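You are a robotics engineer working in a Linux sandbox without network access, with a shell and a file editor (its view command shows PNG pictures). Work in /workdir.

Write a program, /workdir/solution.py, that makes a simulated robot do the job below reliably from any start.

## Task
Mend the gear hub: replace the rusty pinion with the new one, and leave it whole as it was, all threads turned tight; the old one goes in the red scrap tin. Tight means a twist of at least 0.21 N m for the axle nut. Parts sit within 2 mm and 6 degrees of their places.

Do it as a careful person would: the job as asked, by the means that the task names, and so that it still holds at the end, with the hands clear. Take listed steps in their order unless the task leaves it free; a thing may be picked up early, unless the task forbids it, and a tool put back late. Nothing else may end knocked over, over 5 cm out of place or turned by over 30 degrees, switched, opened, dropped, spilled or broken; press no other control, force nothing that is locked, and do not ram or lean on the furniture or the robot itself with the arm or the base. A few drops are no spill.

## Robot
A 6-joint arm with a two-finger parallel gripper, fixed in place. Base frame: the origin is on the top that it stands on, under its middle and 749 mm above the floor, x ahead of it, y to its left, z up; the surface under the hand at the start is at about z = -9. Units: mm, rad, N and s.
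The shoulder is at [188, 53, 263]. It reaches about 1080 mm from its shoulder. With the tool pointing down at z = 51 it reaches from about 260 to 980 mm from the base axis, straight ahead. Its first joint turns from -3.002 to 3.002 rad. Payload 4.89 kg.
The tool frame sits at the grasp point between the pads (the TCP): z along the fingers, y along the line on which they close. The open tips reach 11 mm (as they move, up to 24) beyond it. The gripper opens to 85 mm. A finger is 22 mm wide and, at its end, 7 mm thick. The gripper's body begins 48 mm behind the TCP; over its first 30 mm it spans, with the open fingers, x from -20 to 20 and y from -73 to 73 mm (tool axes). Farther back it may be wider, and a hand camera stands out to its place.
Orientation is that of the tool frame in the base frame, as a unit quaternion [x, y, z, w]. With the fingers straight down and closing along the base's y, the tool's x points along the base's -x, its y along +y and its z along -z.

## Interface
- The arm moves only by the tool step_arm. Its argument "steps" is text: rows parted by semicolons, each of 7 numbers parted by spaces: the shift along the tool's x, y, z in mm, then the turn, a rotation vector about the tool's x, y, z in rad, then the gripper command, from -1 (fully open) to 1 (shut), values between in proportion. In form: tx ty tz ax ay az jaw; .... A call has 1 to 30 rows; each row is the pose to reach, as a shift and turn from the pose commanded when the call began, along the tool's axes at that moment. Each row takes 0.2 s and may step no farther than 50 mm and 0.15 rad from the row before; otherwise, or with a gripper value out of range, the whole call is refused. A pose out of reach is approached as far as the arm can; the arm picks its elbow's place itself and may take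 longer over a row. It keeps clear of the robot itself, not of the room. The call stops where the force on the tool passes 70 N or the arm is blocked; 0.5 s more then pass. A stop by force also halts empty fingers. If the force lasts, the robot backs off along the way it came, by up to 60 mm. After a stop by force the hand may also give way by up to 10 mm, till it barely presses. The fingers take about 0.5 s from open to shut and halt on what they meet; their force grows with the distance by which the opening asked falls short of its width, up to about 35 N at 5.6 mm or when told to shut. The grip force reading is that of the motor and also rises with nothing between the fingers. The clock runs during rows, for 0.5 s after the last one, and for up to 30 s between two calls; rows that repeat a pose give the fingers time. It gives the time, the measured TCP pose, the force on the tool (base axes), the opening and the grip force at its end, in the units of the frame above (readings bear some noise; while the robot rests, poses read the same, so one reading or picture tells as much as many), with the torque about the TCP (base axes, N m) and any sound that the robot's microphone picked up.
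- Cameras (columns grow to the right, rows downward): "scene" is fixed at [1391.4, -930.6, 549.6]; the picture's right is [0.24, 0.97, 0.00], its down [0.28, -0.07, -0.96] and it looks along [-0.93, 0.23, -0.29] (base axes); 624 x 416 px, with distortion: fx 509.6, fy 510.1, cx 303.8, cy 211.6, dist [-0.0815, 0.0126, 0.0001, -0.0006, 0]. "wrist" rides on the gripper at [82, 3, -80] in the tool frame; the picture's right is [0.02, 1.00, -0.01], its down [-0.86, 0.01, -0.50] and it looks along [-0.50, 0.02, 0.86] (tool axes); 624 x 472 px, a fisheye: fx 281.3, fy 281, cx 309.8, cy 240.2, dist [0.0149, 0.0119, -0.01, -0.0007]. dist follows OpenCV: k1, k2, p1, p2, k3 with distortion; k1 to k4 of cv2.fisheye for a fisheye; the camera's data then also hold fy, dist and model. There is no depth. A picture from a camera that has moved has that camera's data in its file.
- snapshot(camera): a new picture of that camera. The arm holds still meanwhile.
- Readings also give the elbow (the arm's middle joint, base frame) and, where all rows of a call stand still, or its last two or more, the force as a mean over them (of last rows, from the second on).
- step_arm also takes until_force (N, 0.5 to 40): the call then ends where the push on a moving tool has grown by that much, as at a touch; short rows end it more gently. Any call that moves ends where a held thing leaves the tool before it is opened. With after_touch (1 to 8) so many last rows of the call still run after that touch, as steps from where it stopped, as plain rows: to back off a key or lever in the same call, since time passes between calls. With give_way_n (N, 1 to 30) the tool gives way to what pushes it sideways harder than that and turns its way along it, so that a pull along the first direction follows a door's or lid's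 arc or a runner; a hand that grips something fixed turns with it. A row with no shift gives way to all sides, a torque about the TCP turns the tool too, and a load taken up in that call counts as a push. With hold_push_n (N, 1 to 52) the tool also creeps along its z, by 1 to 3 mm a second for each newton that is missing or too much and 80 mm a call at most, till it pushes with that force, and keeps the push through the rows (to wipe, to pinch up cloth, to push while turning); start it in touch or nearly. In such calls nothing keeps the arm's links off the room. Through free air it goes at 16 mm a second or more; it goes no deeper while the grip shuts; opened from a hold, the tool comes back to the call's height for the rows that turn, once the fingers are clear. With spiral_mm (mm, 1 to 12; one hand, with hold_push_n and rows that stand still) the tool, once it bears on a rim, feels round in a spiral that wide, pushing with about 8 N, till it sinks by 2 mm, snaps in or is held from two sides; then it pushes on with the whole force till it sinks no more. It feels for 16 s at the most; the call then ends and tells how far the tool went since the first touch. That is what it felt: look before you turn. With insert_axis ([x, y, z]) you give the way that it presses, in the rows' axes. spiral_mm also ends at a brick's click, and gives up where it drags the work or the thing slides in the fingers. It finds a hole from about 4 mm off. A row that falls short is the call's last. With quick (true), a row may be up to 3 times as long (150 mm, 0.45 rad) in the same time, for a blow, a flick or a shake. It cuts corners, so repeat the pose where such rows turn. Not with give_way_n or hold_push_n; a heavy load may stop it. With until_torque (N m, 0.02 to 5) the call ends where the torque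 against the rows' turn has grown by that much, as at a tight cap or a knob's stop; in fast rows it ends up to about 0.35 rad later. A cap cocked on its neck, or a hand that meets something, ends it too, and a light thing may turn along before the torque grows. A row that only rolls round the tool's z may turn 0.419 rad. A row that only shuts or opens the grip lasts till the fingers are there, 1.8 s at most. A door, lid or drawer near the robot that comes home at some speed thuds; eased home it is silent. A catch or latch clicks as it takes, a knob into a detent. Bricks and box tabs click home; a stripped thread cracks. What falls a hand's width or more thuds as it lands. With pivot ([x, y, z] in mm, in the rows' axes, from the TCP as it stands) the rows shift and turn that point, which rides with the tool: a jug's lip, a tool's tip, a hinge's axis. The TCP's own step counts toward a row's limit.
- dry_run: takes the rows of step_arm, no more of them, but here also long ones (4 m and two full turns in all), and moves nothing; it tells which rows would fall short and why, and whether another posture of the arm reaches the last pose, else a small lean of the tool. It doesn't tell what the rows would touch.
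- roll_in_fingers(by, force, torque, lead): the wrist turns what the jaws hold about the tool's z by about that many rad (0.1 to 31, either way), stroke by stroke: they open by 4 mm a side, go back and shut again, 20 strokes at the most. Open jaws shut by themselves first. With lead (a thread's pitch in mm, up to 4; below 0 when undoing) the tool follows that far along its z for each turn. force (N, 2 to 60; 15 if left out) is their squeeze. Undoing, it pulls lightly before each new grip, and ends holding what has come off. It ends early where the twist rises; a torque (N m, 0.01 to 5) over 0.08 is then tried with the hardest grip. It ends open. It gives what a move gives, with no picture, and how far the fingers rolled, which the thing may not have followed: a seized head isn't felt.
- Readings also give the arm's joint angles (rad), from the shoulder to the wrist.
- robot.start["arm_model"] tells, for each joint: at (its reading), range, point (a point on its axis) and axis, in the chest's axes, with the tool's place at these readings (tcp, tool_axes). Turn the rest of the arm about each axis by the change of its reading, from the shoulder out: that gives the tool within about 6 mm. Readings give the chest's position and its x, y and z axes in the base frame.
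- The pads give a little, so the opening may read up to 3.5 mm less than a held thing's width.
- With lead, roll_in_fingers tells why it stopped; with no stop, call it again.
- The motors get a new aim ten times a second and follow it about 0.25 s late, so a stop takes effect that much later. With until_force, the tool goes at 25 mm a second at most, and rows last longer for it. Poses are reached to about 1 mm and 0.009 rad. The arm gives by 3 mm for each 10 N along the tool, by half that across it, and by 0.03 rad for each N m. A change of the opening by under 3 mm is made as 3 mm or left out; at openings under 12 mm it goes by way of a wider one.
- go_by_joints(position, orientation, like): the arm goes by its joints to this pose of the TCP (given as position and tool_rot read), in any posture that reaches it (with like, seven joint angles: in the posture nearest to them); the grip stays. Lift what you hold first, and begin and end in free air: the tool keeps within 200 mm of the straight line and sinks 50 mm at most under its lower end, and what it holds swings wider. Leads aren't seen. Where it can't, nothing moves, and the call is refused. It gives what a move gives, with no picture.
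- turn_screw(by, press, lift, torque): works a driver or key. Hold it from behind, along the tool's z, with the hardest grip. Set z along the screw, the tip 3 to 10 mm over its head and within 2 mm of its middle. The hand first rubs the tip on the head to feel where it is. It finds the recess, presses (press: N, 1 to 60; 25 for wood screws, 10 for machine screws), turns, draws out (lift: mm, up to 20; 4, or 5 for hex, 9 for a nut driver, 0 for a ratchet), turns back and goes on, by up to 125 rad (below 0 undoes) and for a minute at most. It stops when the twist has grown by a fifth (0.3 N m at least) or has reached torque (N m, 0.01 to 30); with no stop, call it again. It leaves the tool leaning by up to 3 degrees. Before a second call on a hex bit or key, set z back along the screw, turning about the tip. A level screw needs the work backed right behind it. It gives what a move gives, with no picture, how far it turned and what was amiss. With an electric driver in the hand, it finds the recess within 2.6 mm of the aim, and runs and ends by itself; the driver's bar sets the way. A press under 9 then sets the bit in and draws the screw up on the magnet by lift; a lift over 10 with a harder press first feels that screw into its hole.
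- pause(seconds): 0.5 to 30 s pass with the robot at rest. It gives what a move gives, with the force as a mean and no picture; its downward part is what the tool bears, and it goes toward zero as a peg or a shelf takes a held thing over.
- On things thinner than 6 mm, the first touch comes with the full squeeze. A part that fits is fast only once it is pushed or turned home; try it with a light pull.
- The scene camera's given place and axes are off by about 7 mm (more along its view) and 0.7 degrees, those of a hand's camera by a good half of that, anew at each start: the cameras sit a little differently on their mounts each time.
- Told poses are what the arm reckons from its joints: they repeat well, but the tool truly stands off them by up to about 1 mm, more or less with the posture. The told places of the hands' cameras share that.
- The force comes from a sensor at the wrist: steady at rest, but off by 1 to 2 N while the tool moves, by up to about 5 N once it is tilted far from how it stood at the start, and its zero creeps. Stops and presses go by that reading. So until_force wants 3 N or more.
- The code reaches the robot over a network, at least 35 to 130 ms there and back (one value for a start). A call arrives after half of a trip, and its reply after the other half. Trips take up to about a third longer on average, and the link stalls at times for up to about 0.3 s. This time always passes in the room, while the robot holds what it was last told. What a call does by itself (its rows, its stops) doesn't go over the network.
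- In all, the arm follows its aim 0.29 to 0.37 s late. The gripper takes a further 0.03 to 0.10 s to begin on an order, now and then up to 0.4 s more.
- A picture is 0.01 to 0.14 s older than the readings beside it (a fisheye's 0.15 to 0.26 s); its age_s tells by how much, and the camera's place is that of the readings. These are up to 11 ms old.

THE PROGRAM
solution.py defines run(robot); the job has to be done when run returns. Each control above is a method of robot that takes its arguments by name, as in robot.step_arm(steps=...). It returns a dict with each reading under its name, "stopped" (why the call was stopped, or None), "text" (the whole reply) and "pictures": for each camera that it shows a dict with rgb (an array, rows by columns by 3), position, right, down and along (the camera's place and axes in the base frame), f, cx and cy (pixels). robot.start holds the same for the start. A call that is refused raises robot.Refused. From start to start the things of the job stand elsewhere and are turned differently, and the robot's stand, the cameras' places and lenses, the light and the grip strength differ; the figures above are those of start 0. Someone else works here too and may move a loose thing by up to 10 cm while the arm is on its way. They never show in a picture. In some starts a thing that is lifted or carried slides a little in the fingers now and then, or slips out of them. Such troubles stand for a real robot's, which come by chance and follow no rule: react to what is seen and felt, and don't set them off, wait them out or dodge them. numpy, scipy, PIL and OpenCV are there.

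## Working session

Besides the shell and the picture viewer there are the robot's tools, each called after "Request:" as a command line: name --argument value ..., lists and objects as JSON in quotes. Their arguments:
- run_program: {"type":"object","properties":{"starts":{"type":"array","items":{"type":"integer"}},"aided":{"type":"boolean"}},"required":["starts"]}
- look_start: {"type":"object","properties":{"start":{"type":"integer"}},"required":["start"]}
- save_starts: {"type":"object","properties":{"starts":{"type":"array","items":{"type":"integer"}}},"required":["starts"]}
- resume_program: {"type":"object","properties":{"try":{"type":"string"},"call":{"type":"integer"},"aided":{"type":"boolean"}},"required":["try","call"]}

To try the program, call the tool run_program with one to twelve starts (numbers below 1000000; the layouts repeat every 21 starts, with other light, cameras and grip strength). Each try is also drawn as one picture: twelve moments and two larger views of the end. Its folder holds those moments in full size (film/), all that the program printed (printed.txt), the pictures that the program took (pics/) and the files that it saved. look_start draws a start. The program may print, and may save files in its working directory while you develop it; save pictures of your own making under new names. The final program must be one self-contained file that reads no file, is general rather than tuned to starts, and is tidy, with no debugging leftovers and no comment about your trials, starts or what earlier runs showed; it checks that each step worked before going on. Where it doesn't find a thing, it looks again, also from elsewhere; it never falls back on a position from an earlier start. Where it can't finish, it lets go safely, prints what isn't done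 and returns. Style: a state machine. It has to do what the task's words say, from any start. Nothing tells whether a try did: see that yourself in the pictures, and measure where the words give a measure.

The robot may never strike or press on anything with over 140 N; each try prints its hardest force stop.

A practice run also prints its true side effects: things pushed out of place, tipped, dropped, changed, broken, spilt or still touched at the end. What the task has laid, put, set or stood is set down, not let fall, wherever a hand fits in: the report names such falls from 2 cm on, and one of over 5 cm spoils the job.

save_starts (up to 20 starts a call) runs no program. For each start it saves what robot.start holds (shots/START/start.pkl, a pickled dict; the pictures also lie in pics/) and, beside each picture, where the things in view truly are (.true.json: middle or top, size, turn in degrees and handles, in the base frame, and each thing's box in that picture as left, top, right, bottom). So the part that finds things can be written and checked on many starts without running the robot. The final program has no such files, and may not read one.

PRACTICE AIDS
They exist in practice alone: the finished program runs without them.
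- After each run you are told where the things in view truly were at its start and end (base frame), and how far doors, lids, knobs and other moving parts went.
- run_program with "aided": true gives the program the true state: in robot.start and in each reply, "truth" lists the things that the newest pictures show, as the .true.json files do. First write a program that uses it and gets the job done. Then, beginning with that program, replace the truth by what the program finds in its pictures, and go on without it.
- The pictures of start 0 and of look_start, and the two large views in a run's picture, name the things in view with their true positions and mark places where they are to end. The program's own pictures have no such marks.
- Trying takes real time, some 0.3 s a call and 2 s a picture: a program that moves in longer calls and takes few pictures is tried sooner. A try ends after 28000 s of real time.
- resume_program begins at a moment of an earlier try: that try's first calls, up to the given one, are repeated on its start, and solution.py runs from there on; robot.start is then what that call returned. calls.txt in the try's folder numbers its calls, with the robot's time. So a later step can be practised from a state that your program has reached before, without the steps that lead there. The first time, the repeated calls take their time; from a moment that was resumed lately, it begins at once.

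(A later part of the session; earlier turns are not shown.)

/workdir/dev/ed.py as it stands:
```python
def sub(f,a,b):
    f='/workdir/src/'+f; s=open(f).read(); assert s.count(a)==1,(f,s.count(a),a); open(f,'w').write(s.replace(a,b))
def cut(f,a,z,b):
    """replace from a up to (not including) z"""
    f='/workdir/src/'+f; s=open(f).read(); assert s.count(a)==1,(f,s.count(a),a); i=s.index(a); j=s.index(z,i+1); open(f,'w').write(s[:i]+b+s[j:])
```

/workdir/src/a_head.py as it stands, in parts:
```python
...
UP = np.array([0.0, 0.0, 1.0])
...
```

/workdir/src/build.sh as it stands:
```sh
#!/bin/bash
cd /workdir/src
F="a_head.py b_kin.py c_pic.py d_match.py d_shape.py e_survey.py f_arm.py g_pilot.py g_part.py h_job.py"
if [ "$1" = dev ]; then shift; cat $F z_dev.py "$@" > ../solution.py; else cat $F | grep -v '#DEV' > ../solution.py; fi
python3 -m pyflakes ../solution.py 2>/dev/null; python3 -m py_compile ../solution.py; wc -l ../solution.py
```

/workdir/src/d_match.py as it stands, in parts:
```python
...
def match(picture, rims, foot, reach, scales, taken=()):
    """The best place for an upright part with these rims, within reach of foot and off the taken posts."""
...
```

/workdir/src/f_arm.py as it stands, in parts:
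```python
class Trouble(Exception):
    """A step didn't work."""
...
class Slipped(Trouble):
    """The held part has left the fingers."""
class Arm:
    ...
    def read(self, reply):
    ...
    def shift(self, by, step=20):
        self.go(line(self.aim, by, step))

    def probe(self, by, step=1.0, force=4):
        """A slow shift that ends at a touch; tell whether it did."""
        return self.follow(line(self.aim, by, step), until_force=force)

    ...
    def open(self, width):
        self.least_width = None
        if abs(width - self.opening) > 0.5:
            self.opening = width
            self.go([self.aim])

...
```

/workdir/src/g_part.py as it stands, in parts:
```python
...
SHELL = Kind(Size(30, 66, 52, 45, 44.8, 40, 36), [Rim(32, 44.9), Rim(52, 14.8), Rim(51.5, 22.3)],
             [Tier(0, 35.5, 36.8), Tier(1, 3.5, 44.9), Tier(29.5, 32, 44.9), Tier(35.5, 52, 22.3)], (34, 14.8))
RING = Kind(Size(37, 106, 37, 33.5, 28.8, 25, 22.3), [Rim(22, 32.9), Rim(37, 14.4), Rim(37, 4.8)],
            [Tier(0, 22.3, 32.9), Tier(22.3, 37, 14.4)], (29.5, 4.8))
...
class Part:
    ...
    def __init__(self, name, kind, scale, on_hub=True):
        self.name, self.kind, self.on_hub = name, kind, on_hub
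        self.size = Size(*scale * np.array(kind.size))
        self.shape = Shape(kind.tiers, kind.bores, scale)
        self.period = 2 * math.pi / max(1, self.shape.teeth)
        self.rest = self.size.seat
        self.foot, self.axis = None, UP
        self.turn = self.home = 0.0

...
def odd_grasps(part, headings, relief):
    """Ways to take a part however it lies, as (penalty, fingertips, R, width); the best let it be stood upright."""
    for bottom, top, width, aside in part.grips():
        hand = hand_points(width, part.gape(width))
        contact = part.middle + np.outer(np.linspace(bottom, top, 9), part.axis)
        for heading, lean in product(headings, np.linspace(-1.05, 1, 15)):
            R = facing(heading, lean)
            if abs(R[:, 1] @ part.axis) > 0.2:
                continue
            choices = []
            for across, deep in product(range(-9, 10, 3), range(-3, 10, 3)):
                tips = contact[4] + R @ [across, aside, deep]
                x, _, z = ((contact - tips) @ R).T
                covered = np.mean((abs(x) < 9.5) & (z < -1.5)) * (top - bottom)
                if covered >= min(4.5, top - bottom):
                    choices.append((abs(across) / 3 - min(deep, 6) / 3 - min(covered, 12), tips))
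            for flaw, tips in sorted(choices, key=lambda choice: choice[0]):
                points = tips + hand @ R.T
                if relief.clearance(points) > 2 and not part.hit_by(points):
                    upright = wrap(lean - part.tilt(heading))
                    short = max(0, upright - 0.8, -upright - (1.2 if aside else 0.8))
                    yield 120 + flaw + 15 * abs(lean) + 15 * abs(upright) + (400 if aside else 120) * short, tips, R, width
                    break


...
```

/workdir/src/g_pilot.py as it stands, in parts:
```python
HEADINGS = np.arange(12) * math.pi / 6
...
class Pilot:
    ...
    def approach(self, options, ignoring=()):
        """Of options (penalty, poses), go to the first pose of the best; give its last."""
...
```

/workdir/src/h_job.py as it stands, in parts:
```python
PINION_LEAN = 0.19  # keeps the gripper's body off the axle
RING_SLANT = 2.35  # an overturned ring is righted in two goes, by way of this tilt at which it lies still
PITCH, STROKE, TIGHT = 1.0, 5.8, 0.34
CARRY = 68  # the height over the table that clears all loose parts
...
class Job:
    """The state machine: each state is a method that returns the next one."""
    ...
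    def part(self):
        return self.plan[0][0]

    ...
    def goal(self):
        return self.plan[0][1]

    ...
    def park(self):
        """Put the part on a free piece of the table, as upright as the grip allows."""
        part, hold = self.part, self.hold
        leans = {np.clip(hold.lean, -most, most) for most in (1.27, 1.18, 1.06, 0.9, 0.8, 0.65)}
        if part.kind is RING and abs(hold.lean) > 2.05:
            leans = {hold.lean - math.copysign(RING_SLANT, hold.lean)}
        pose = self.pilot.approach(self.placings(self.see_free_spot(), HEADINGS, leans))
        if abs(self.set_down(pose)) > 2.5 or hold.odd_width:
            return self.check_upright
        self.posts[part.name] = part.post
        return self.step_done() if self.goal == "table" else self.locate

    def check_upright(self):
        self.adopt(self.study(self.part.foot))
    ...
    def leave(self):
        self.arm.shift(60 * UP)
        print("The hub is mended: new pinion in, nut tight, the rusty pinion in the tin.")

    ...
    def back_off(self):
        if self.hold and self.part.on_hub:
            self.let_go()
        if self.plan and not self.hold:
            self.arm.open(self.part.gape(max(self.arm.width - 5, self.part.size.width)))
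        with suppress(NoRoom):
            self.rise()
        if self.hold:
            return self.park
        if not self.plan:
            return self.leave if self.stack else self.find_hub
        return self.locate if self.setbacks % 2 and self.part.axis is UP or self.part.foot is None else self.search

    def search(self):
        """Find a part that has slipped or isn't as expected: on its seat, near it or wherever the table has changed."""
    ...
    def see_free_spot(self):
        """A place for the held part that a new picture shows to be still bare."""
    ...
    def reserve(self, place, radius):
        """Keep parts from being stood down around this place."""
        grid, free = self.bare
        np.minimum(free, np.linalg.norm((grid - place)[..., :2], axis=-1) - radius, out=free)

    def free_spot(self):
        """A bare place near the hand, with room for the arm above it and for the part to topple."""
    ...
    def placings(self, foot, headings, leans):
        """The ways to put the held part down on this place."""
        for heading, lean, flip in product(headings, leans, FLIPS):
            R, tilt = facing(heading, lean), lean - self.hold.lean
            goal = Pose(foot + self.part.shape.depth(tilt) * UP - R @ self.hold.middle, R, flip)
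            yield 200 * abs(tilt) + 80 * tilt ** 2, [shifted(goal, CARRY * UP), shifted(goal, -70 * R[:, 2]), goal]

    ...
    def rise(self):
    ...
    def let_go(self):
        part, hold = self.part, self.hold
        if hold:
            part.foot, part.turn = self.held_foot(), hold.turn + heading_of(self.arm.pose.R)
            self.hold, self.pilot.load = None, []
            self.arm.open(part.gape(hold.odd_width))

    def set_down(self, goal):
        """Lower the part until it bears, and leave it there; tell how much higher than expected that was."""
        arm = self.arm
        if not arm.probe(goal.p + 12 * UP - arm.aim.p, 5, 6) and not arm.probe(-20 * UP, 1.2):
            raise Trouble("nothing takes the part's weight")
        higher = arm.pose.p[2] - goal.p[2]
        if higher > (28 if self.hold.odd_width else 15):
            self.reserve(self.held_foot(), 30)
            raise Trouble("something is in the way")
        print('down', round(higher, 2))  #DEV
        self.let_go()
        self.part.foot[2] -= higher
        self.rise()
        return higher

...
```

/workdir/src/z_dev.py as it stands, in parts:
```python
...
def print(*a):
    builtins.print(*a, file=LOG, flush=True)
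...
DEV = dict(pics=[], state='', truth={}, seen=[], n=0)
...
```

Request:
run_program --starts '[1050,1092,1029,1036,1023,181]' --aided true

```text
start 1050: the program ran to its end; ended at 71 s after 44 calls; force stops 0; side effects: the hand isn't clear of hub holder; picture: runs/034_start1050/film.png
truly, at the start (base frame, mm): hub holder middle [128.0, -559.0, 53.0], turned 106.0 degrees; new pinion middle [39.0, -396.0, 3.0], turned -83.0 degrees; hub shell middle [128.0, -559.0, 49.0], turned 106.0 degrees; sprocket carrier middle [128.0, -559.0, 82.0], turned 106.0 degrees; sprocket middle [128.0, -559.0, 90.0], turned 106.0 degrees; axle nut middle [128.0, -559.0, 103.0], turned -88.0 degrees; hub scrap top [291.0, -666.0, -5.0], turned 111.0 degrees; press arm middle [-444.0, -689.0, 545.0], turned to 74.8 degrees (shut 0.0, open 75.0); reamer middle [-418.0, -718.0, 324.0], turned to 0.0 degrees (shut 0.0, open 360.0); citrus press middle [-414.0, -722.0, 278.0], turned 42.0 degrees
truly, at the end (base frame, mm): hub holder middle [128.0, -559.0, 53.0], turned 106.0 degrees; new pinion middle [39.0, -396.0, 3.0], turned -83.0 degrees; hub shell middle [128.0, -559.0, 49.0], turned 106.0 degrees; sprocket carrier middle [128.0, -559.0, 82.0], turned 106.0 degrees; sprocket middle [128.0, -559.0, 90.0], turned 106.0 degrees; axle nut middle [128.0, -559.0, 103.0], turned -88.0 degrees; hub scrap top [291.0, -666.0, -5.0], turned 111.0 degrees; green spares dish middle [46.0, -389.0, -4.0], turned 113.0 degrees; red scrap tin middle [291.0, -666.0, 6.0], turned 111.0 degrees; leaflet middle [229.0, -907.0, 116.0], turned 135.0 degrees
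truly, parts that move: press arm turns from 0 (shut) to 75 (open) degrees: 74.8 at the start, 74.8 to 74.8 on the way, 74.8 at the end; reamer turns from 0 (shut) to 360 (open) degrees: 0 at the start, 0 to 0 on the way, 0 at the end
left [('nut', 'table'), ('sprocket', 'table')] clock 71.3

start 1092: the program ran to its end; ended at 67 s after 43 calls; force stops 0; side effects: the hand isn't clear of hub holder; picture: runs/034_start1092/film.png
truly, at the start (base frame, mm): hub holder middle [128.0, -559.0, 53.0], turned 106.0 degrees; new pinion middle [39.0, -396.0, 3.0], turned -83.0 degrees; hub shell middle [128.0, -559.0, 49.0], turned 106.0 degrees; sprocket middle [128.0, -559.0, 90.0], turned 106.0 degrees; axle nut middle [128.0, -559.0, 103.0], turned -88.0 degrees; hub scrap top [291.0, -666.0, -5.0], turned 111.0 degrees; press arm middle [-444.0, -689.0, 545.0], turned to 74.7 degrees (shut 0.0, open 75.0); reamer middle [-418.0, -718.0, 324.0], turned to -0.0 degrees (shut 0.0, open 360.0); citrus press middle [-414.0, -722.0, 278.0], turned 42.0 degrees
truly, at the end (base frame, mm): hub holder middle [128.0, -559.0, 53.0], turned 106.0 degrees; new pinion middle [39.0, -396.0, 3.0], turned -83.0 degrees; hub shell middle [128.0, -559.0, 49.0], turned 106.0 degrees; sprocket middle [128.0, -559.0, 90.0], turned 106.0 degrees; axle nut middle [128.0, -559.0, 103.0], turned -88.0 degrees; hub scrap top [291.0, -666.0, -5.0], turned 111.0 degrees; green spares dish middle [46.0, -389.0, -4.0], turned 113.0 degrees; red scrap tin middle [291.0, -666.0, 6.0], turned 111.0 degrees; leaflet middle [229.0, -907.0, 116.0], turned 135.0 degrees; orange half middle [-156.0, -905.0, 172.0], turned -173.0 degrees
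truly, parts that move: press arm turns from 0 (shut) to 75 (open) degrees: 74.7 at the start, 74.7 to 74.7 on the way, 74.7 at the end; reamer turns from 0 (shut) to 360 (open) degrees: -0 at the start, -0 to -0 on the way, -0 at the end
left [('nut', 'table'), ('sprocket', 'table')] clock 67.0

start 1029: the program ran to its end; ended at 69 s after 47 calls; force stops 0; side effects: the hand isn't clear of hub holder; picture: runs/034_start1029/film.png
truly, at the start (base frame, mm): hub holder middle [128.0, -559.0, 53.0], turned 106.0 degrees; new pinion middle [39.0, -396.0, 3.0], turned -83.0 degrees; hub shell middle [128.0, -559.0, 49.0], turned 106.0 degrees; sprocket middle [128.0, -559.0, 90.0], turned 106.0 degrees; axle nut middle [128.0, -559.0, 103.0], turned -88.0 degrees; hub scrap top [291.0, -666.0, -5.0], turned 111.0 degrees; orange half middle [-156.0, -905.0, 172.0], turned -173.0 degrees; reamer middle [-418.0, -718.0, 324.0], turned to -0.0 degrees (shut 0.0, open 360.0); orange dish middle [-183.0, -930.0, 158.0], turned -138.0 degrees; citrus press middle [-414.0, -722.0, 278.0], turned 42.0 degrees; orange half middle [-210.0, -955.0, 172.0], turned -102.0 degrees; drinking glass middle [-352.0, -983.0, 207.0], turned -138.0 degrees; timer start button middle [-253.0, -1083.0, 175.0], slid to -0.0 (shut 0.0, open 3.0); kitchen timer middle [-289.0, -1081.0, 161.0], turned 32.0 degrees; ten second button middle [-278.0, -1099.0, 175.0], slid to -0.0 (shut 0.0, open 3.0); minute button middle [-302.0, -1114.0, 175.0], slid to -0.0 (shut 0.0, open 3.0)
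truly, at the end (base frame, mm): hub holder middle [128.0, -559.0, 53.0], turned 106.0 degrees; new pinion middle [39.0, -396.0, 3.0], turned -83.0 degrees; hub shell middle [128.0, -559.0, 49.0], turned 106.0 degrees; sprocket middle [128.0, -559.0, 90.0], turned 106.0 degrees; axle nut middle [128.0, -559.0, 103.0], turned -88.0 degrees; hub scrap top [291.0, -666.0, -5.0], turned 111.0 degrees; green spares dish middle [46.0, -389.0, -4.0], turned 113.0 degrees; red scrap tin middle [291.0, -666.0, 6.0], turned 111.0 degrees; leaflet middle [229.0, -907.0, 116.0], turned 135.0 degrees; orange half middle [-156.0, -905.0, 172.0], turned -173.0 degrees
truly, parts that move: reamer turns from 0 (shut) to 360 (open) degrees: -0 at the start, -0 to -0 on the way, -0 at the end; timer start button slides from 0 (shut) to 3 (open) mm: -0 at the start, -0 to -0 on the way, -0 at the end; ten second button slides from 0 (shut) to 3 (open) mm: -0 at the start, -0 to -0 on the way, -0 at the end; minute button slides from 0 (shut) to 3 (open) mm: -0 at the start, -0 to -0 on the way, -0 at the end
left [('nut', 'table'), ('sprocket', 'table')] clock 68.6

start 1036: the program ran to its end; ended at 63 s after 46 calls; force stops 0; side effects: the hand isn't clear of hub holder; picture: runs/034_start1036/film.png
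truly, at the start (base frame, mm): hub holder middle [243.0, -515.0, 54.0], turned 78.0 degrees; new pinion middle [-11.0, -388.0, 6.0], turned 99.0 degrees; hub shell middle [243.0, -515.0, 50.0], turned 78.0 degrees; sprocket middle [243.0, -515.0, 89.0], turned 78.0 degrees; axle nut middle [243.0, -515.0, 100.0], turned -142.0 degrees; hub scrap top [258.0, -681.0, -2.0], turned 127.0 degrees; green spares dish middle [4.0, -390.0, 0.0], turned 145.0 degrees; orange half middle [-190.0, -899.0, 176.0], turned -175.0 degrees; leaflet middle [136.0, -870.0, 125.0], turned 128.0 degrees; red scrap tin middle [258.0, -681.0, 8.0], turned 127.0 degrees
truly, at the end (base frame, mm): hub holder middle [243.0, -515.0, 54.0], turned 78.0 degrees; new pinion middle [-11.0, -388.0, 6.0], turned 99.0 degrees; hub shell middle [243.0, -515.0, 50.0], turned 78.0 degrees; sprocket middle [243.0, -515.0, 89.0], turned 78.0 degrees; axle nut middle [243.0, -515.0, 100.0], turned -142.0 degrees; hub scrap top [258.0, -681.0, -2.0], turned 127.0 degrees; red scrap tin middle [258.0, -681.0, 8.0], turned 127.0 degrees; green spares dish middle [4.0, -390.0, 0.0], turned 145.0 degrees; leaflet middle [136.0, -870.0, 125.0], turned 128.0 degrees
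left [('nut', 'table'), ('sprocket', 'table')] clock 63.2

start 1023: the program ran to its end; ended at 60 s after 44 calls; force stops 0; side effects: the hand isn't clear of hub holder; picture: runs/034_start1023/film.png
truly, at the start (base frame, mm): hub holder middle [261.0, -362.0, 61.0], turned 174.0 degrees; new pinion middle [89.0, -260.0, 11.0], turned 75.0 degrees; hub shell middle [261.0, -362.0, 57.0], turned 174.0 degrees; sprocket carrier middle [261.0, -362.0, 90.0], turned 174.0 degrees; sprocket middle [261.0, -362.0, 98.0], turned 174.0 degrees; axle nut middle [261.0, -362.0, 110.0], turned -59.0 degrees; hub scrap top [500.0, -285.0, 3.0], turned 170.0 degrees; reamer middle [-19.0, -797.0, 342.0], turned to 0.0 degrees (shut 0.0, open 360.0); citrus press middle [-12.0, -797.0, 294.0], turned 85.0 degrees; orange half middle [277.0, -751.0, 180.0], turned -115.0 degrees; press arm middle [-59.0, -793.0, 575.0], turned to 74.6 degrees (shut 0.0, open 75.0); orange dish middle [284.0, -789.0, 167.0], turned -80.0 degrees; orange half middle [290.0, -826.0, 180.0], turned -44.0 degrees; drinking glass middle [212.0, -947.0, 208.0], turned -95.0 degrees
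truly, at the end (base frame, mm): hub holder middle [261.0, -362.0, 61.0], turned 174.0 degrees; new pinion middle [89.0, -260.0, 11.0], turned 75.0 degrees; hub shell middle [261.0, -362.0, 57.0], turned 174.0 degrees; sprocket carrier middle [261.0, -362.0, 90.0], turned 174.0 degrees; sprocket middle [261.0, -362.0, 98.0], turned 174.0 degrees; axle nut middle [261.0, -362.0, 110.0], turned -59.0 degrees; hub scrap top [500.0, -285.0, 3.0], turned 170.0 degrees; green spares dish middle [101.0, -255.0, 5.0], turned -168.0 degrees; red scrap tin middle [500.0, -285.0, 13.0], turned 170.0 degrees; leaflet middle [589.0, -495.0, 123.0], turned 172.0 degrees
truly, parts that move: reamer turns from 0 (shut) to 360 (open) degrees: 0 at the start, 0 to 0 on the way, 0 at the end; press arm turns from 0 (shut) to 75 (open) degrees: 74.6 at the start, 74.6 to 74.6 on the way, 74.6 at the end
left [('nut', 'table'), ('sprocket', 'table')] clock 59.8

start 181: the program ran to its end; ended at 59 s after 43 calls; force stops 0; side effects: the hand isn't clear of hub holder; picture: runs/034_start181/film.png
truly, at the start (base frame, mm): hub holder middle [214.0, -454.0, 58.0], turned 132.0 degrees; new pinion middle [-5.0, -346.0, 8.0], turned 85.0 degrees; hub shell middle [214.0, -454.0, 53.0], turned 132.0 degrees; sprocket middle [214.0, -454.0, 94.0], turned 132.0 degrees; axle nut middle [214.0, -454.0, 106.0], turned 79.0 degrees; hub scrap top [309.0, -652.0, 0.0], turned 129.0 degrees; orange half middle [-111.0, -906.0, 179.0], turned -169.0 degrees; leaflet middle [213.0, -826.0, 128.0], turned 139.0 degrees; orange dish middle [-138.0, -934.0, 163.0], turned -134.0 degrees; green spares dish middle [15.0, -353.0, 2.0], turned 135.0 degrees; reamer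 middle [-387.0, -738.0, 330.0], turned to -0.0 degrees (shut 0.0, open 360.0)
truly, at the end (base frame, mm): hub holder middle [214.0, -454.0, 58.0], turned 132.0 degrees; new pinion middle [-5.0, -346.0, 8.0], turned 85.0 degrees; hub shell middle [214.0, -454.0, 53.0], turned 132.0 degrees; sprocket middle [214.0, -454.0, 94.0], turned 132.0 degrees; axle nut middle [214.0, -454.0, 106.0], turned 79.0 degrees; hub scrap top [309.0, -652.0, 0.0], turned 129.0 degrees; red scrap tin middle [309.0, -652.0, 11.0], turned 129.0 degrees; green spares dish middle [15.0, -353.0, 2.0], turned 135.0 degrees; leaflet middle [213.0, -826.0, 128.0], turned 139.0 degrees
truly, parts that move: reamer turns from 0 (shut) to 360 (open) degrees: -0 at the start, -0 to -0 on the way, -0 at the end
left [('nut', 'table'), ('sprocket', 'table')] clock 59.3
```

```bash
cd /workdir/runs; for s in 1050 1092 1029 1036 1023 181; do echo "#### $s"; grep -c "SHORT out" 034_start$s/log.txt; grep "score\|^hub\|swing\|: " 034_start$s/log.txt | grep -v "force was" | cut -c1-150; done; head -5 034_start1050/log.txt | cut -c1-140
```

```text
#### 1050
0
    . 7 n0 swing p[ 211.1 -455.6  359.7] e[0. 0. 0.] r0 h45 F[0.3, 0.0, 0.1] T-0.01 w85.1 q6 0.83 
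nut score 0.23
nut score 0.25
hub [ 127.97 -558.46  -10.13] scale 1.0362814721385705 nut 109.31956854720036 mount [-2.63 -1.65  3.12 -0.   -0.01 -0.  ]
green score 0.68
red score 0.72
#### 1092
0
    . 8 n0 swing p[ 211.4 -455.2  360.2] e[0. 0. 0.] r0 h41 F[0.3, 0.0, -0.1] T0.01 w85.3 q6 0.90 
nut score 0.25
nut score 0.31
hub [ 127.57 -558.39   -8.99] scale 1.0252735029278137 nut 109.01956854720035 mount [ 2.73 -1.01 -5.25 -0.   -0.   -0.01]
green score 0.68
red score 0.71
#### 1029
0
nut score 0.17
nut score 0.26
hub [ 127.27 -558.05   -9.35] scale 1.0315101554082102 nut 109.31956854720036 mount [ 5.84  0.65 -4.39 -0.    0.   -0.  ]
green score 0.69
red score 0.72
#### 1036
0
nut score 0.24
nut score 0.22
hub [ 243.24 -515.09   -6.92] scale 0.9899130377688544 nut 106.11956854720034 mount [ 4.75 -2.22  1.05  0.    0.   -0.01]
green score 0.60
red score 0.66
#### 1023
0
nut score 0.30
nut score 0.21
hub [ 261.05 -362.56   -0.87] scale 1.0250953910425291 nut 116.21956854720034 mount [  2.78  -0.3  -11.09  -0.    -0.     0.  ]
green score 0.65
red score 0.72
#### 181
0
nut score 0.33
nut score 0.24
hub [ 213.82 -453.55   -4.37] scale 1.0167963318955908 nut 112.21956854720034 mount [ 0.84  6.04  2.8   0.    0.   -0.01]
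green score 0.65
red score 0.75
== find_hub
    . 2 n9  p[   3.9 -579.3  486.1] e[ 0.3 -0.1 -0.1] r5 h-156 F[0.0, -0.3, 0.5] T0.0 w85.1 q6 0.83 
    . 7 n0 swing p[ 211.1 -455.6  359.7] e[0. 0. 0.] r0 h45 F[0.3, 0.0, 0.1] T-0.01 w85.1 q6 0.83 
    . 10 n10  p[ 211.1 -455.9  360.4] e[ 0.  -0.3  0.4] r6 h-28 F[-0.1, -0.3, 0.0] T0.01 w85.1 q6 2.09 
    . 14 n15  p[ 211.3 -455.8  360.2] e[ 0.2 -0.2  0.2] r7 h92 F[0.3, 0.1, -0.2] T0.0 w85.1 q6 0.00 
```

```bash
cd /workdir/dev; cat > e.py <<'E'
exec(open('ed.py').read())
sub('h_job.py','''        self.arm.shift(60 * UP)
        print("The hub''','''        with suppress(NoRoom):
            self.arm.shift(90 * UP)
        print("The hub''')
E
python3 e.py; cd ../src; cat > y_tip.py <<'E'

_park = Job.park
def park(self):
    if self.part.kind is RING and not DEV.get('tipped'):
        DEV['tipped'] = True
        spot = self.see_free_spot()
        for lean, z in ((-1.35, 10), (-1.3, 15), (-1.25, 25)):
            try:
                pose = self.pilot.approach(self.placings(spot + z * UP, HEADINGS, [lean])); break
            except NoRoom: pass
        self.arm.probe(pose.p - self.arm.aim.p, 5, 6)
        print('TIPPED')
        self.let_go(); self.rise()
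        raise Slipped('tipped')
    return _park(self)
Job.park = park
_done = Job.step_done
def step_done(self):
    if self.part.kind is RING: return self.leave
    return _done(self)
Job.step_done = step_done
E
./build.sh dev y_tip.py
```

```text
1930 ../solution.py
```

Request:
run_program --starts '[160,1012,1043,1017,1110,1048]' --aided true

```text
start 160: the program ran to its end; ended at 765 s after 390 calls; force stops 0; side effects: none; picture: runs/035_start160/film.png
truly, at the start (base frame, mm): hub holder middle [214.0, -454.0, 58.0], turned 132.0 degrees; new pinion middle [-5.0, -346.0, 8.0], turned 85.0 degrees; hub shell middle [214.0, -454.0, 53.0], turned 132.0 degrees; sprocket middle [214.0, -454.0, 94.0], turned 132.0 degrees; axle nut middle [214.0, -454.0, 106.0], turned 79.0 degrees; hub scrap top [308.0, -652.0, 0.0], turned 129.0 degrees
truly, at the end (base frame, mm): hub holder middle [214.0, -454.0, 58.0], turned 132.0 degrees; pinion middle [195.0, -448.0, 42.0], turned 132.0 degrees; pinion middle [218.0, -473.0, 42.0], turned 132.0 degrees; gear ring middle [504.0, -674.0, 15.0], turned 9.0 degrees; hub shell middle [444.0, -555.0, 23.0], turned 163.0 degrees; sprocket carrier middle [324.0, -298.0, 9.0], turned 163.0 degrees; sprocket middle [384.0, -434.0, 2.0], turned -167.0 degrees; axle nut middle [234.0, -299.0, 2.0], turned 174.0 degrees; rusty pinion middle [228.0, -440.0, 42.0], turned 132.0 degrees; red scrap tin middle [308.0, -652.0, 11.0], turned 129.0 degrees; leaflet middle [213.0, -826.0, 128.0], turned 139.0 degrees
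left [('gear ring', 'table'), ('rusty pinion', 'tin')] clock 765.2

start 1012: the program ran to its end; ended at 700 s after 376 calls; force stops 0; side effects: none; picture: runs/035_start1012/film.png
truly, at the start (base frame, mm): hub holder middle [151.0, 398.0, 55.0], turned -78.0 degrees; new pinion middle [216.0, 226.0, 6.0], turned -161.0 degrees; hub shell middle [151.0, 398.0, 51.0], turned -78.0 degrees; sprocket middle [151.0, 398.0, 91.0], turned -78.0 degrees; axle nut middle [151.0, 398.0, 104.0], turned 140.0 degrees; hub scrap top [153.0, 649.0, -2.0], turned -108.0 degrees; green spares dish middle [210.0, 229.0, 0.0], turned -104.0 degrees; orange half middle [662.0, 550.0, 175.0], turned -31.0 degrees; reamer middle [756.0, 241.0, 329.0], turned to 0.0 degrees (shut 0.0, open 360.0); citrus press middle [755.0, 247.0, 283.0], turned -175.0 degrees; orange dish middle [701.0, 553.0, 162.0], turned 5.0 degrees
truly, at the end (base frame, mm): hub holder middle [152.0, 396.0, 55.0], turned -79.0 degrees; pinion middle [165.0, 381.0, 40.0], turned -79.0 degrees; pinion middle [158.0, 415.0, 40.0], turned -79.0 degrees; new pinion middle [216.0, 226.0, 6.0], turned -161.0 degrees; gear ring middle [393.0, 289.0, 13.0], turned -131.0 degrees; hub shell middle [-59.0, 502.0, 21.0], turned -108.0 degrees; sprocket carrier middle [306.0, 402.0, 8.0], turned -168.0 degrees; sprocket middle [262.0, 508.0, 0.0], turned -39.0 degrees; axle nut middle [111.0, 538.0, 0.0], turned 23.0 degrees; rusty pinion middle [132.0, 392.0, 40.0], turned -79.0 degrees; hub scrap top [153.0, 649.0, -2.0], turned -108.0 degrees; green spares dish middle [210.0, 229.0, 0.0], turned -104.0 degrees; orange half middle [662.0, 550.0, 175.0], turned -31.0 degrees; citrus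 press middle [755.0, 247.0, 283.0], turned -175.0 degrees; reamer middle [756.0, 241.0, 329.0], turned to 0.0 degrees (shut 0.0, open 360.0); orange dish middle [701.0, 553.0, 162.0], turned 5.0 degrees
truly, parts that move: reamer turns from 0 (shut) to 360 (open) degrees: 0 at the start, 0 to 0 on the way, 0 at the end
left [('gear ring', 'table'), ('rusty pinion', 'tin')] clock 699.5

start 1043: the program ran to its end; ended at 1238 s after 612 calls; force stops 0; side effects: none; picture: runs/035_start1043/film.png
truly, at the start (base frame, mm): hub holder middle [305.0, 492.0, 58.0], turned 46.0 degrees; new pinion middle [427.0, 634.0, 9.0], turned 130.0 degrees; hub shell middle [305.0, 492.0, 54.0], turned 46.0 degrees; sprocket middle [305.0, 492.0, 94.0], turned 46.0 degrees; axle nut middle [305.0, 492.0, 105.0], turned 46.0 degrees; hub scrap top [125.0, 369.0, 1.0], turned 23.0 degrees
truly, at the end (base frame, mm): hub holder middle [305.0, 492.0, 58.0], turned 46.0 degrees; pinion middle [310.0, 511.0, 43.0], turned 46.0 degrees; pinion middle [286.0, 487.0, 43.0], turned 46.0 degrees; new pinion middle [427.0, 634.0, 9.0], turned 130.0 degrees; gear ring middle [641.0, 611.0, 16.0], turned -20.0 degrees; hub shell middle [310.0, 318.0, 24.0], turned 15.0 degrees; sprocket carrier middle [445.0, 451.0, 11.0], turned 106.0 degrees; sprocket middle [160.0, 542.0, 3.0], turned 75.0 degrees; axle nut middle [236.0, 616.0, 4.0], turned 171.0 degrees; rusty pinion middle [319.0, 479.0, 43.0], turned 46.0 degrees; green spares dish middle [431.0, 656.0, 3.0], turned 43.0 degrees; orange t-shirt middle [603.0, 913.0, 34.0], its own corners (two of the hem, then the upper outer ends) [[638.0, 856.0, -1.0], [588.0, 899.0, -1.0], [641.0, 972.0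, 18.0], [596.0, 834.0, -1.0]], the middle of its top edge [568.0, 1009.0, -1.0], 15% lying open
left [('gear ring', 'table'), ('rusty pinion', 'tin')] clock 1238.2

start 1017: the program ran to its end; ended at 1318 s after 640 calls; force stops 0; side effects: none; picture: runs/035_start1017/film.png
truly, at the start (base frame, mm): hub holder middle [258.0, 592.0, 54.0], turned 27.0 degrees; new pinion middle [463.0, 594.0, 2.0], turned -82.0 degrees; hub shell middle [258.0, 592.0, 50.0], turned 27.0 degrees; sprocket middle [258.0, 592.0, 92.0], turned 27.0 degrees; axle nut middle [258.0, 592.0, 104.0], turned 27.0 degrees; hub scrap top [330.0, 410.0, -6.0], turned -99.0 degrees; leaflet middle [-79.0, 480.0, 118.0], turned 45.0 degrees; red scrap tin middle [330.0, 410.0, 5.0], turned -99.0 degrees
truly, at the end (base frame, mm): hub holder middle [258.0, 592.0, 54.0], turned 27.0 degrees; pinion middle [270.0, 609.0, 38.0], turned 27.0 degrees; pinion middle [237.0, 593.0, 38.0], turned 27.0 degrees; new pinion middle [463.0, 594.0, 2.0], turned -82.0 degrees; gear ring middle [322.0, 260.0, 10.0], turned 66.0 degrees; hub shell middle [472.0, 371.0, 18.0], turned -5.0 degrees; sprocket carrier middle [368.0, 731.0, 4.0], turned -3.0 degrees; sprocket middle [173.0, 417.0, -4.0], turned 27.0 degrees; axle nut middle [278.0, 747.0, -4.0], turned 152.0 degrees; rusty pinion middle [268.0, 573.0, 38.0], turned 27.0 degrees; hub scrap top [330.0, 410.0, -6.0], turned -99.0 degrees; red scrap tin middle [330.0, 410.0, 5.0], turned -99.0 degrees; green spares dish middle [462.0, 573.0, -4.0], turned 62.0 degrees
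left [('gear ring', 'table'), ('rusty pinion', 'tin')] clock 1317.6

start 1110: the program ran to its end; ended at 1188 s after 569 calls; force stops 0; side effects: none; picture: runs/035_start1110/film.png
truly, at the start (base frame, mm): hub holder middle [144.0, 466.0, 57.0], turned -93.0 degrees; new pinion middle [202.0, 225.0, 4.0], turned -163.0 degrees; hub shell middle [144.0, 466.0, 53.0], turned -93.0 degrees; sprocket middle [144.0, 466.0, 96.0], turned -93.0 degrees; axle nut middle [144.0, 466.0, 109.0], turned -93.0 degrees; hub scrap top [157.0, 689.0, -5.0], turned -86.0 degrees; green spares dish middle [200.0, 238.0, -3.0], turned -92.0 degrees
truly, at the end (base frame, mm): hub holder middle [144.0, 466.0, 57.0], turned -93.0 degrees; new pinion middle [202.0, 225.0, 4.0], turned -163.0 degrees; gear ring middle [13.0, 692.0, 11.0], turned 32.0 degrees; hub shell middle [389.0, 351.0, 20.0], turned -124.0 degrees; sprocket carrier middle [14.0, 575.0, 5.0], turned -94.0 degrees; sprocket middle [-16.0, 381.0, -3.0], turned 116.0 degrees; axle nut middle [285.0, 397.0, -2.0], turned 25.0 degrees; rusty pinion middle [122.0, 467.0, 41.0], turned -93.0 degrees; hub scrap top [157.0, 689.0, -5.0], turned -86.0 degrees; red scrap tin middle [157.0, 689.0, 5.0], turned -86.0 degrees; leaflet middle [403.0, 779.0, 119.0], turned -101.0 degrees
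left [('gear ring', 'table'), ('rusty pinion', 'tin')] clock 1188.4

start 1048: the program ran to its end; ended at 465 s after 267 calls; force stops 0; side effects: none; picture: runs/035_start1048/film.png
truly, at the start (base frame, mm): hub holder middle [341.0, -58.0, 61.0], turned -153.0 degrees; new pinion middle [150.0, -230.0, 7.0], turned 174.0 degrees; hub shell middle [341.0, -58.0, 56.0], turned -153.0 degrees; sprocket middle [341.0, -58.0, 100.0], turned -153.0 degrees; axle nut middle [341.0, -58.0, 112.0], turned -153.0 degrees; hub scrap top [527.0, -103.0, -1.0], turned -171.0 degrees; red scrap tin middle [527.0, -103.0, 9.0], turned -171.0 degrees
truly, at the end (base frame, mm): hub holder middle [341.0, -58.0, 61.0], turned -153.0 degrees; pinion middle [330.0, -76.0, 45.0], turned -153.0 degrees; pinion middle [363.0, -59.0, 45.0], turned -153.0 degrees; new pinion middle [150.0, -230.0, 7.0], turned 174.0 degrees; gear ring middle [675.0, -68.0, 15.0], turned -113.0 degrees; hub shell middle [331.0, -367.0, 24.0], turned 178.0 degrees; sprocket carrier middle [556.0, 52.0, 9.0], turned -123.0 degrees; sprocket middle [362.0, -234.0, 1.0], turned 178.0 degrees; axle nut middle [466.0, 37.0, 1.0], turned 83.0 degrees; rusty pinion middle [331.0, -39.0, 45.0], turned -153.0 degrees; hub scrap top [527.0, -103.0, -1.0], turned -171.0 degrees; red scrap tin middle [527.0, -103.0, 9.0], turned -171.0 degrees; leaflet middle [692.0, -309.0, 119.0], turned 173.0 degrees
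truly, parts that move: reamer turns from 0 (shut) to 360 (open) degrees: 0 at the start, 0 to 0 on the way, 0 at the end
left [('gear ring', 'table'), ('rusty pinion', 'tin')] clock 465.2
```

```bash
cd /workdir; cat > dev/flips.py <<'E'
import glob,re,sys,math
import numpy as np
for f in sorted(glob.glob(f'/workdir/runs/{sys.argv[1]}_start*/log.txt')):
    print('##',f.split('/')[-2]); st='';last=None; gl=pl=None; P=None; down=None; first=False; on=False; held=None; w=None
    for l in open(f):
        if l.startswith('TIPPED'): on=True
        if l.startswith('== '): st=l[3:].strip()
        m=re.search(r' p\[ *(\S+) +(\S+) +([^\s\]]+) *\].* h(-?\d+) ',l)
        if m:
            p=np.array([float(x) for x in m.groups()[:3]]); h=math.radians(float(m.group(4)))
            if P is not None and 'until_f=8' in l and st.startswith('grasp'):
                d=P-p; gl=math.atan2(d[0]*math.cos(h)+d[1]*math.sin(h),d[2]); pl=None
            if P is not None and 'until_f=20' in l and first:
                d=p-P; pl=math.atan2(d[0]*math.cos(h)+d[1]*math.sin(h),d[2]); first=False
            if st.startswith('lift'): w=re.search(r' w(\S+)',l).group(1)
            P=p
        if not on: continue
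        if l.startswith('down'): down=l.split()[1]; first=True
        if re.match(r'[a-z_]+: ',l) and 'joints' not in l: print('   ',l.strip()[:80])
        m=re.search(r'LIE (\S+) .* tilt (\d+) pic \d+(?: true \[.*\] (\d+))?',l)
        if m:
            if pl is not None and st.startswith('check_up'):
                print('  w',w,'grasp %.2f place %.2f'%(gl,pl),'turned %.0f'%abs(math.degrees(gl-pl)),'down',down,'->',m.groups()); pl=None
            elif m.group(3)!=last or m.group(3) is None: print('   ',m.groups())
            last=m.group(3)
E
python3 dev/flips.py 035
```

```text
## 035_start1012
    park: tipped
    ('0.37', '140', '139')
    ('0.04', '176', None)
    ('0.05', '99', '139')
  w 66.9 grasp -0.75 place 0.90 turned 95 down 4.52 -> ('0.65', '1', '0')
## 035_start1017
    park: tipped
    ('0.65', '176', '180')
  w 70.3 grasp -1.05 place -0.26 turned 45 down -0.87 -> ('0.63', '177', None)
  w 70.8 grasp -1.04 place -0.25 turned 46 down -1.12 -> ('0.60', '177', '180')
  w 70.3 grasp -1.05 place -0.25 turned 46 down -0.11 -> ('0.63', '177', '180')
  w 70.0 grasp -1.05 place -0.25 turned 46 down -1.23 -> ('0.67', '178', None)
  w 70.3 grasp -1.04 place -0.26 turned 45 down -0.77 -> ('0.70', '177', None)
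  w 70.0 grasp -1.05 place -0.25 turned 46 down 4.0 -> ('0.67', '177', '180')
  w 70.0 grasp -1.04 place -0.25 turned 45 down 12.56 -> ('0.65', '177', '180')
    park: the part left the fingers
  w 70.8 grasp -1.05 place -0.29 turned 44 down -0.33 -> ('0.67', '177', None)
  w 70.0 grasp -0.93 place 0.01 turned 53 down -0.78 -> ('0.70', '177', None)
  w 70.8 grasp -0.91 place 0.00 turned 52 down 0.23 -> ('0.67', '177', None)
  w 70.8 grasp -0.91 place 0.01 turned 52 down 0.45 -> ('0.71', '176', '180')
  w 70.8 grasp -0.89 place -0.00 turned 51 down -2.33 -> ('0.43', '137', '139')
  w 70.8 grasp -0.60 place 0.90 turned 86 down -0.61 -> ('0.71', '1', '0')
## 035_start1043
    park: tipped
    ('0.86', '177', '180')
  w 66.0 grasp -1.05 place -0.27 turned 45 down 0.14 -> ('0.91', '179', '180')
  w 66.0 grasp -1.06 place -0.25 turned 46 down -1.69 -> ('0.92', '179', '180')
  w 66.0 grasp -1.04 place -0.26 turned 45 down -1.08 -> ('0.90', '179', '180')
  w 66.8 grasp -1.05 place -0.24 turned 47 down -0.87 -> ('0.92', '179', '180')
  w 66.4 grasp -1.05 place -0.25 turned 45 down -1.07 -> ('0.90', '179', None)
  w 66.8 grasp -1.06 place -0.26 turned 46 down -0.79 -> ('0.85', '179', '180')
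  w 66.8 grasp -1.05 place -0.27 turned 45 down -0.78 -> ('0.88', '179', '180')
  w 65.6 grasp 0.71 place -0.00 turned 41 down 8.9 -> ('0.91', '179', None)
  w 65.6 grasp -0.91 place -0.01 turned 52 down -1.27 -> ('0.88', '179', None)
    grasp: the fingers closed to 0 mm, not to 66 mm
    ('-0.23', '84', '180')
  w 66.8 grasp -1.05 place -0.26 turned 45 down -2.83 -> ('0.47', '138', '138')
  w 66.8 grasp 0.70 place -1.08 turned 102 down 2.25 -> ('0.79', '1', '0')
## 035_start1048
## 035_start1110
    park: tipped
    ('0.81', '179', '180')
  w 72.8 grasp -1.04 place -0.27 turned 44 down 0.37 -> ('0.77', '178', '180')
  w 72.4 grasp -0.90 place -0.02 turned 51 down -0.28 -> ('0.77', '178', '180')
  w 72.8 grasp -0.90 place 0.01 turned 52 down -0.26 -> ('0.77', '179', '180')
  w 72.0 grasp -0.92 place -0.01 turned 52 down -0.78 -> ('0.82', '178', '180')
  w 72.0 grasp -0.91 place 0.01 turned 52 down -0.89 -> ('0.73', '179', '180')
  w 72.8 grasp -0.76 place 0.00 turned 44 down -0.72 -> ('0.82', '179', None)
  w 72.8 grasp -0.75 place 0.00 turned 43 down -0.63 -> ('0.76', '179', '180')
  w 72.8 grasp -0.90 place 0.01 turned 52 down 9.85 -> ('0.78', '179', '180')
  w 72.8 grasp 0.71 place -0.01 turned 41 down -0.03 -> ('0.74', '178', None)
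  w 72.8 grasp -0.75 place 0.00 turned 43 down 1.11 -> ('0.75', '177', '180')
  w 72.8 grasp 0.71 place 0.01 turned 40 down 0.51 -> ('0.77', '177', '180')
    grasp: the fingers closed to 0 mm, not to 72 mm
    ('0.63', '135', '138')
  w 72.0 grasp -0.75 place 0.80 turned 88 down 1.33 -> ('0.80', '1', '0')
## 035_start160
    park: tipped
    ('0.68', '177', None)
    ('0.71', '177', None)
  w 67.2 grasp 0.72 place 0.00 turned 41 down -1.62 -> ('0.73', '177', None)
  w 67.2 grasp -0.76 place -0.01 turned 43 down -0.34 -> ('0.69', '178', None)
  w 68.0 grasp 0.72 place -0.00 turned 41 down -0.96 -> ('0.72', '177', None)
  w 67.5 grasp -0.75 place 0.01 turned 43 down -1.66 -> ('0.71', '177', '180')
    park: the part left the fingers
    ('-0.26', '102', '0')
```

```bash
cd /workdir/dev; cat > e.py <<'E'
exec(open('ed.py').read())
cut('h_job.py','''        part, hold = self.part, self.hold
        leans = {np.clip''','''        self.posts[part.name] = part.post
        return self.step_done() if self.goal == "table" else self.locate

    def check_upright''','''        part, hold = self.part, self.hold
        leans = {np.clip(hold.lean, -most, most) for most in (1.45, 1.36, 1.27, 1.18, 1.06, 1.0, 0.9, 0.8, 0.65)}
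        gap = RIGHTING_GAP * (part.tall and abs(hold.lean) > 1.85)
        pose = self.pilot.approach(self.placings(self.see_free_spot() + gap * UP, HEADINGS, leans))
        if abs(self.set_down(pose, gap)) > 2.5 or hold.odd_width:
            return self.check_upright
''')
sub('h_job.py','''RING_SLANT = 2.35  # an overturned ring is righted in two goes, by way of this tilt at which it lies still
''','''RIGHTING_GAP = 18  # only this far over the table can the hand lean enough to right a tall, overturned part
''')
cut('h_job.py','''    def set_down(self, goal):''','''        if higher > (28''','''    def set_down(self, goal, gap=0):
        """Lower the part until it bears, or to this gap, and leave it; tell how much higher than expected that was."""
        arm = self.arm
        if gap:
            arm.probe(goal.p - arm.aim.p, 5, 6)
        elif not arm.probe(goal.p + 12 * UP - arm.aim.p, 5, 6) and not arm.probe(-20 * UP, 1.2):
            raise Trouble("nothing takes the part's weight")
        higher = arm.pose.p[2] - goal.p[2] + gap
''')
sub('g_part.py','''np.linspace(-1.05, 1, 15)''','''np.linspace(-1.2, 1, 16)''')
sub('g_part.py','''(1.2 if aside else 0.8))
                    yield 120 + flaw + 15 * abs(lean) + 15 * abs(upright) + (400 if aside else 120) * short, tips, R, width
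''','''(1.2 if part.tall else 0.8))
                    flaw += 15 * abs(lean) + 15 * abs(upright) + (400 if part.tall else 120) * short
                    yield 120 + flaw, tips, R, width
''')
sub('g_part.py','''        self.rest = self.size.seat
''','''        self.tall = kind in (RING, SHELL)
        self.rest = self.size.seat
''')
E
python3 e.py; cd ../src; cat > y_tip.py <<'E'

_park = Job.park
def park(self):
    if self.part.tall and not DEV.get(self.part.name):
        DEV[self.part.name] = True
        for k in range(4):
            hold = self.hold
            self.hold = hold._replace(lean=-2); spot = self.free_spot(); self.hold = hold
            try:
                pose = self.pilot.approach(self.placings(spot + (10 if self.part.kind is RING else 75) * UP, HEADINGS, [-1.35 if self.part.kind is RING else -1.55])); break
            except NoRoom: self.reserve(spot, 20)
        else: return _park(self)
        if self.part.kind is SHELL: return _park(self)
        self.arm.probe(pose.p - self.arm.aim.p, 5, 6)
        print('TIPPED')
        self.let_go(); self.rise()
        raise Slipped('tipped')
    return _park(self)
def park2(self): return park(self) if self.part.kind is RING else _park(self)
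park2.__name__ = 'park'
Job.park = park2
_done = Job.step_done
def step_done(self):
    if self.part.kind is RING: return self.leave
    return _done(self)
Job.step_done = step_done
E
./build.sh dev y_tip.py; sed -n '/def set_down/,/def stroke/p' h_job.py
```

```text
1938 ../solution.py
    def set_down(self, goal, gap=0):
        """Lower the part until it bears, or to this gap, and leave it; tell how much higher than expected that was."""
        arm = self.arm
        if gap:
            arm.probe(goal.p - arm.aim.p, 5, 6)
        elif not arm.probe(goal.p + 12 * UP - arm.aim.p, 5, 6) and not arm.probe(-20 * UP, 1.2):
            raise Trouble("nothing takes the part's weight")
        higher = arm.pose.p[2] - goal.p[2] + gap
        if higher > (28 if self.hold.odd_width else 15):
            self.reserve(self.held_foot(), 30)
            raise Trouble("something is in the way")
        print('down', round(higher, 2))  #DEV
        self.let_go()
        self.part.foot[2] -= higher
        self.rise()
        return higher

    def stroke(self, angle):
```

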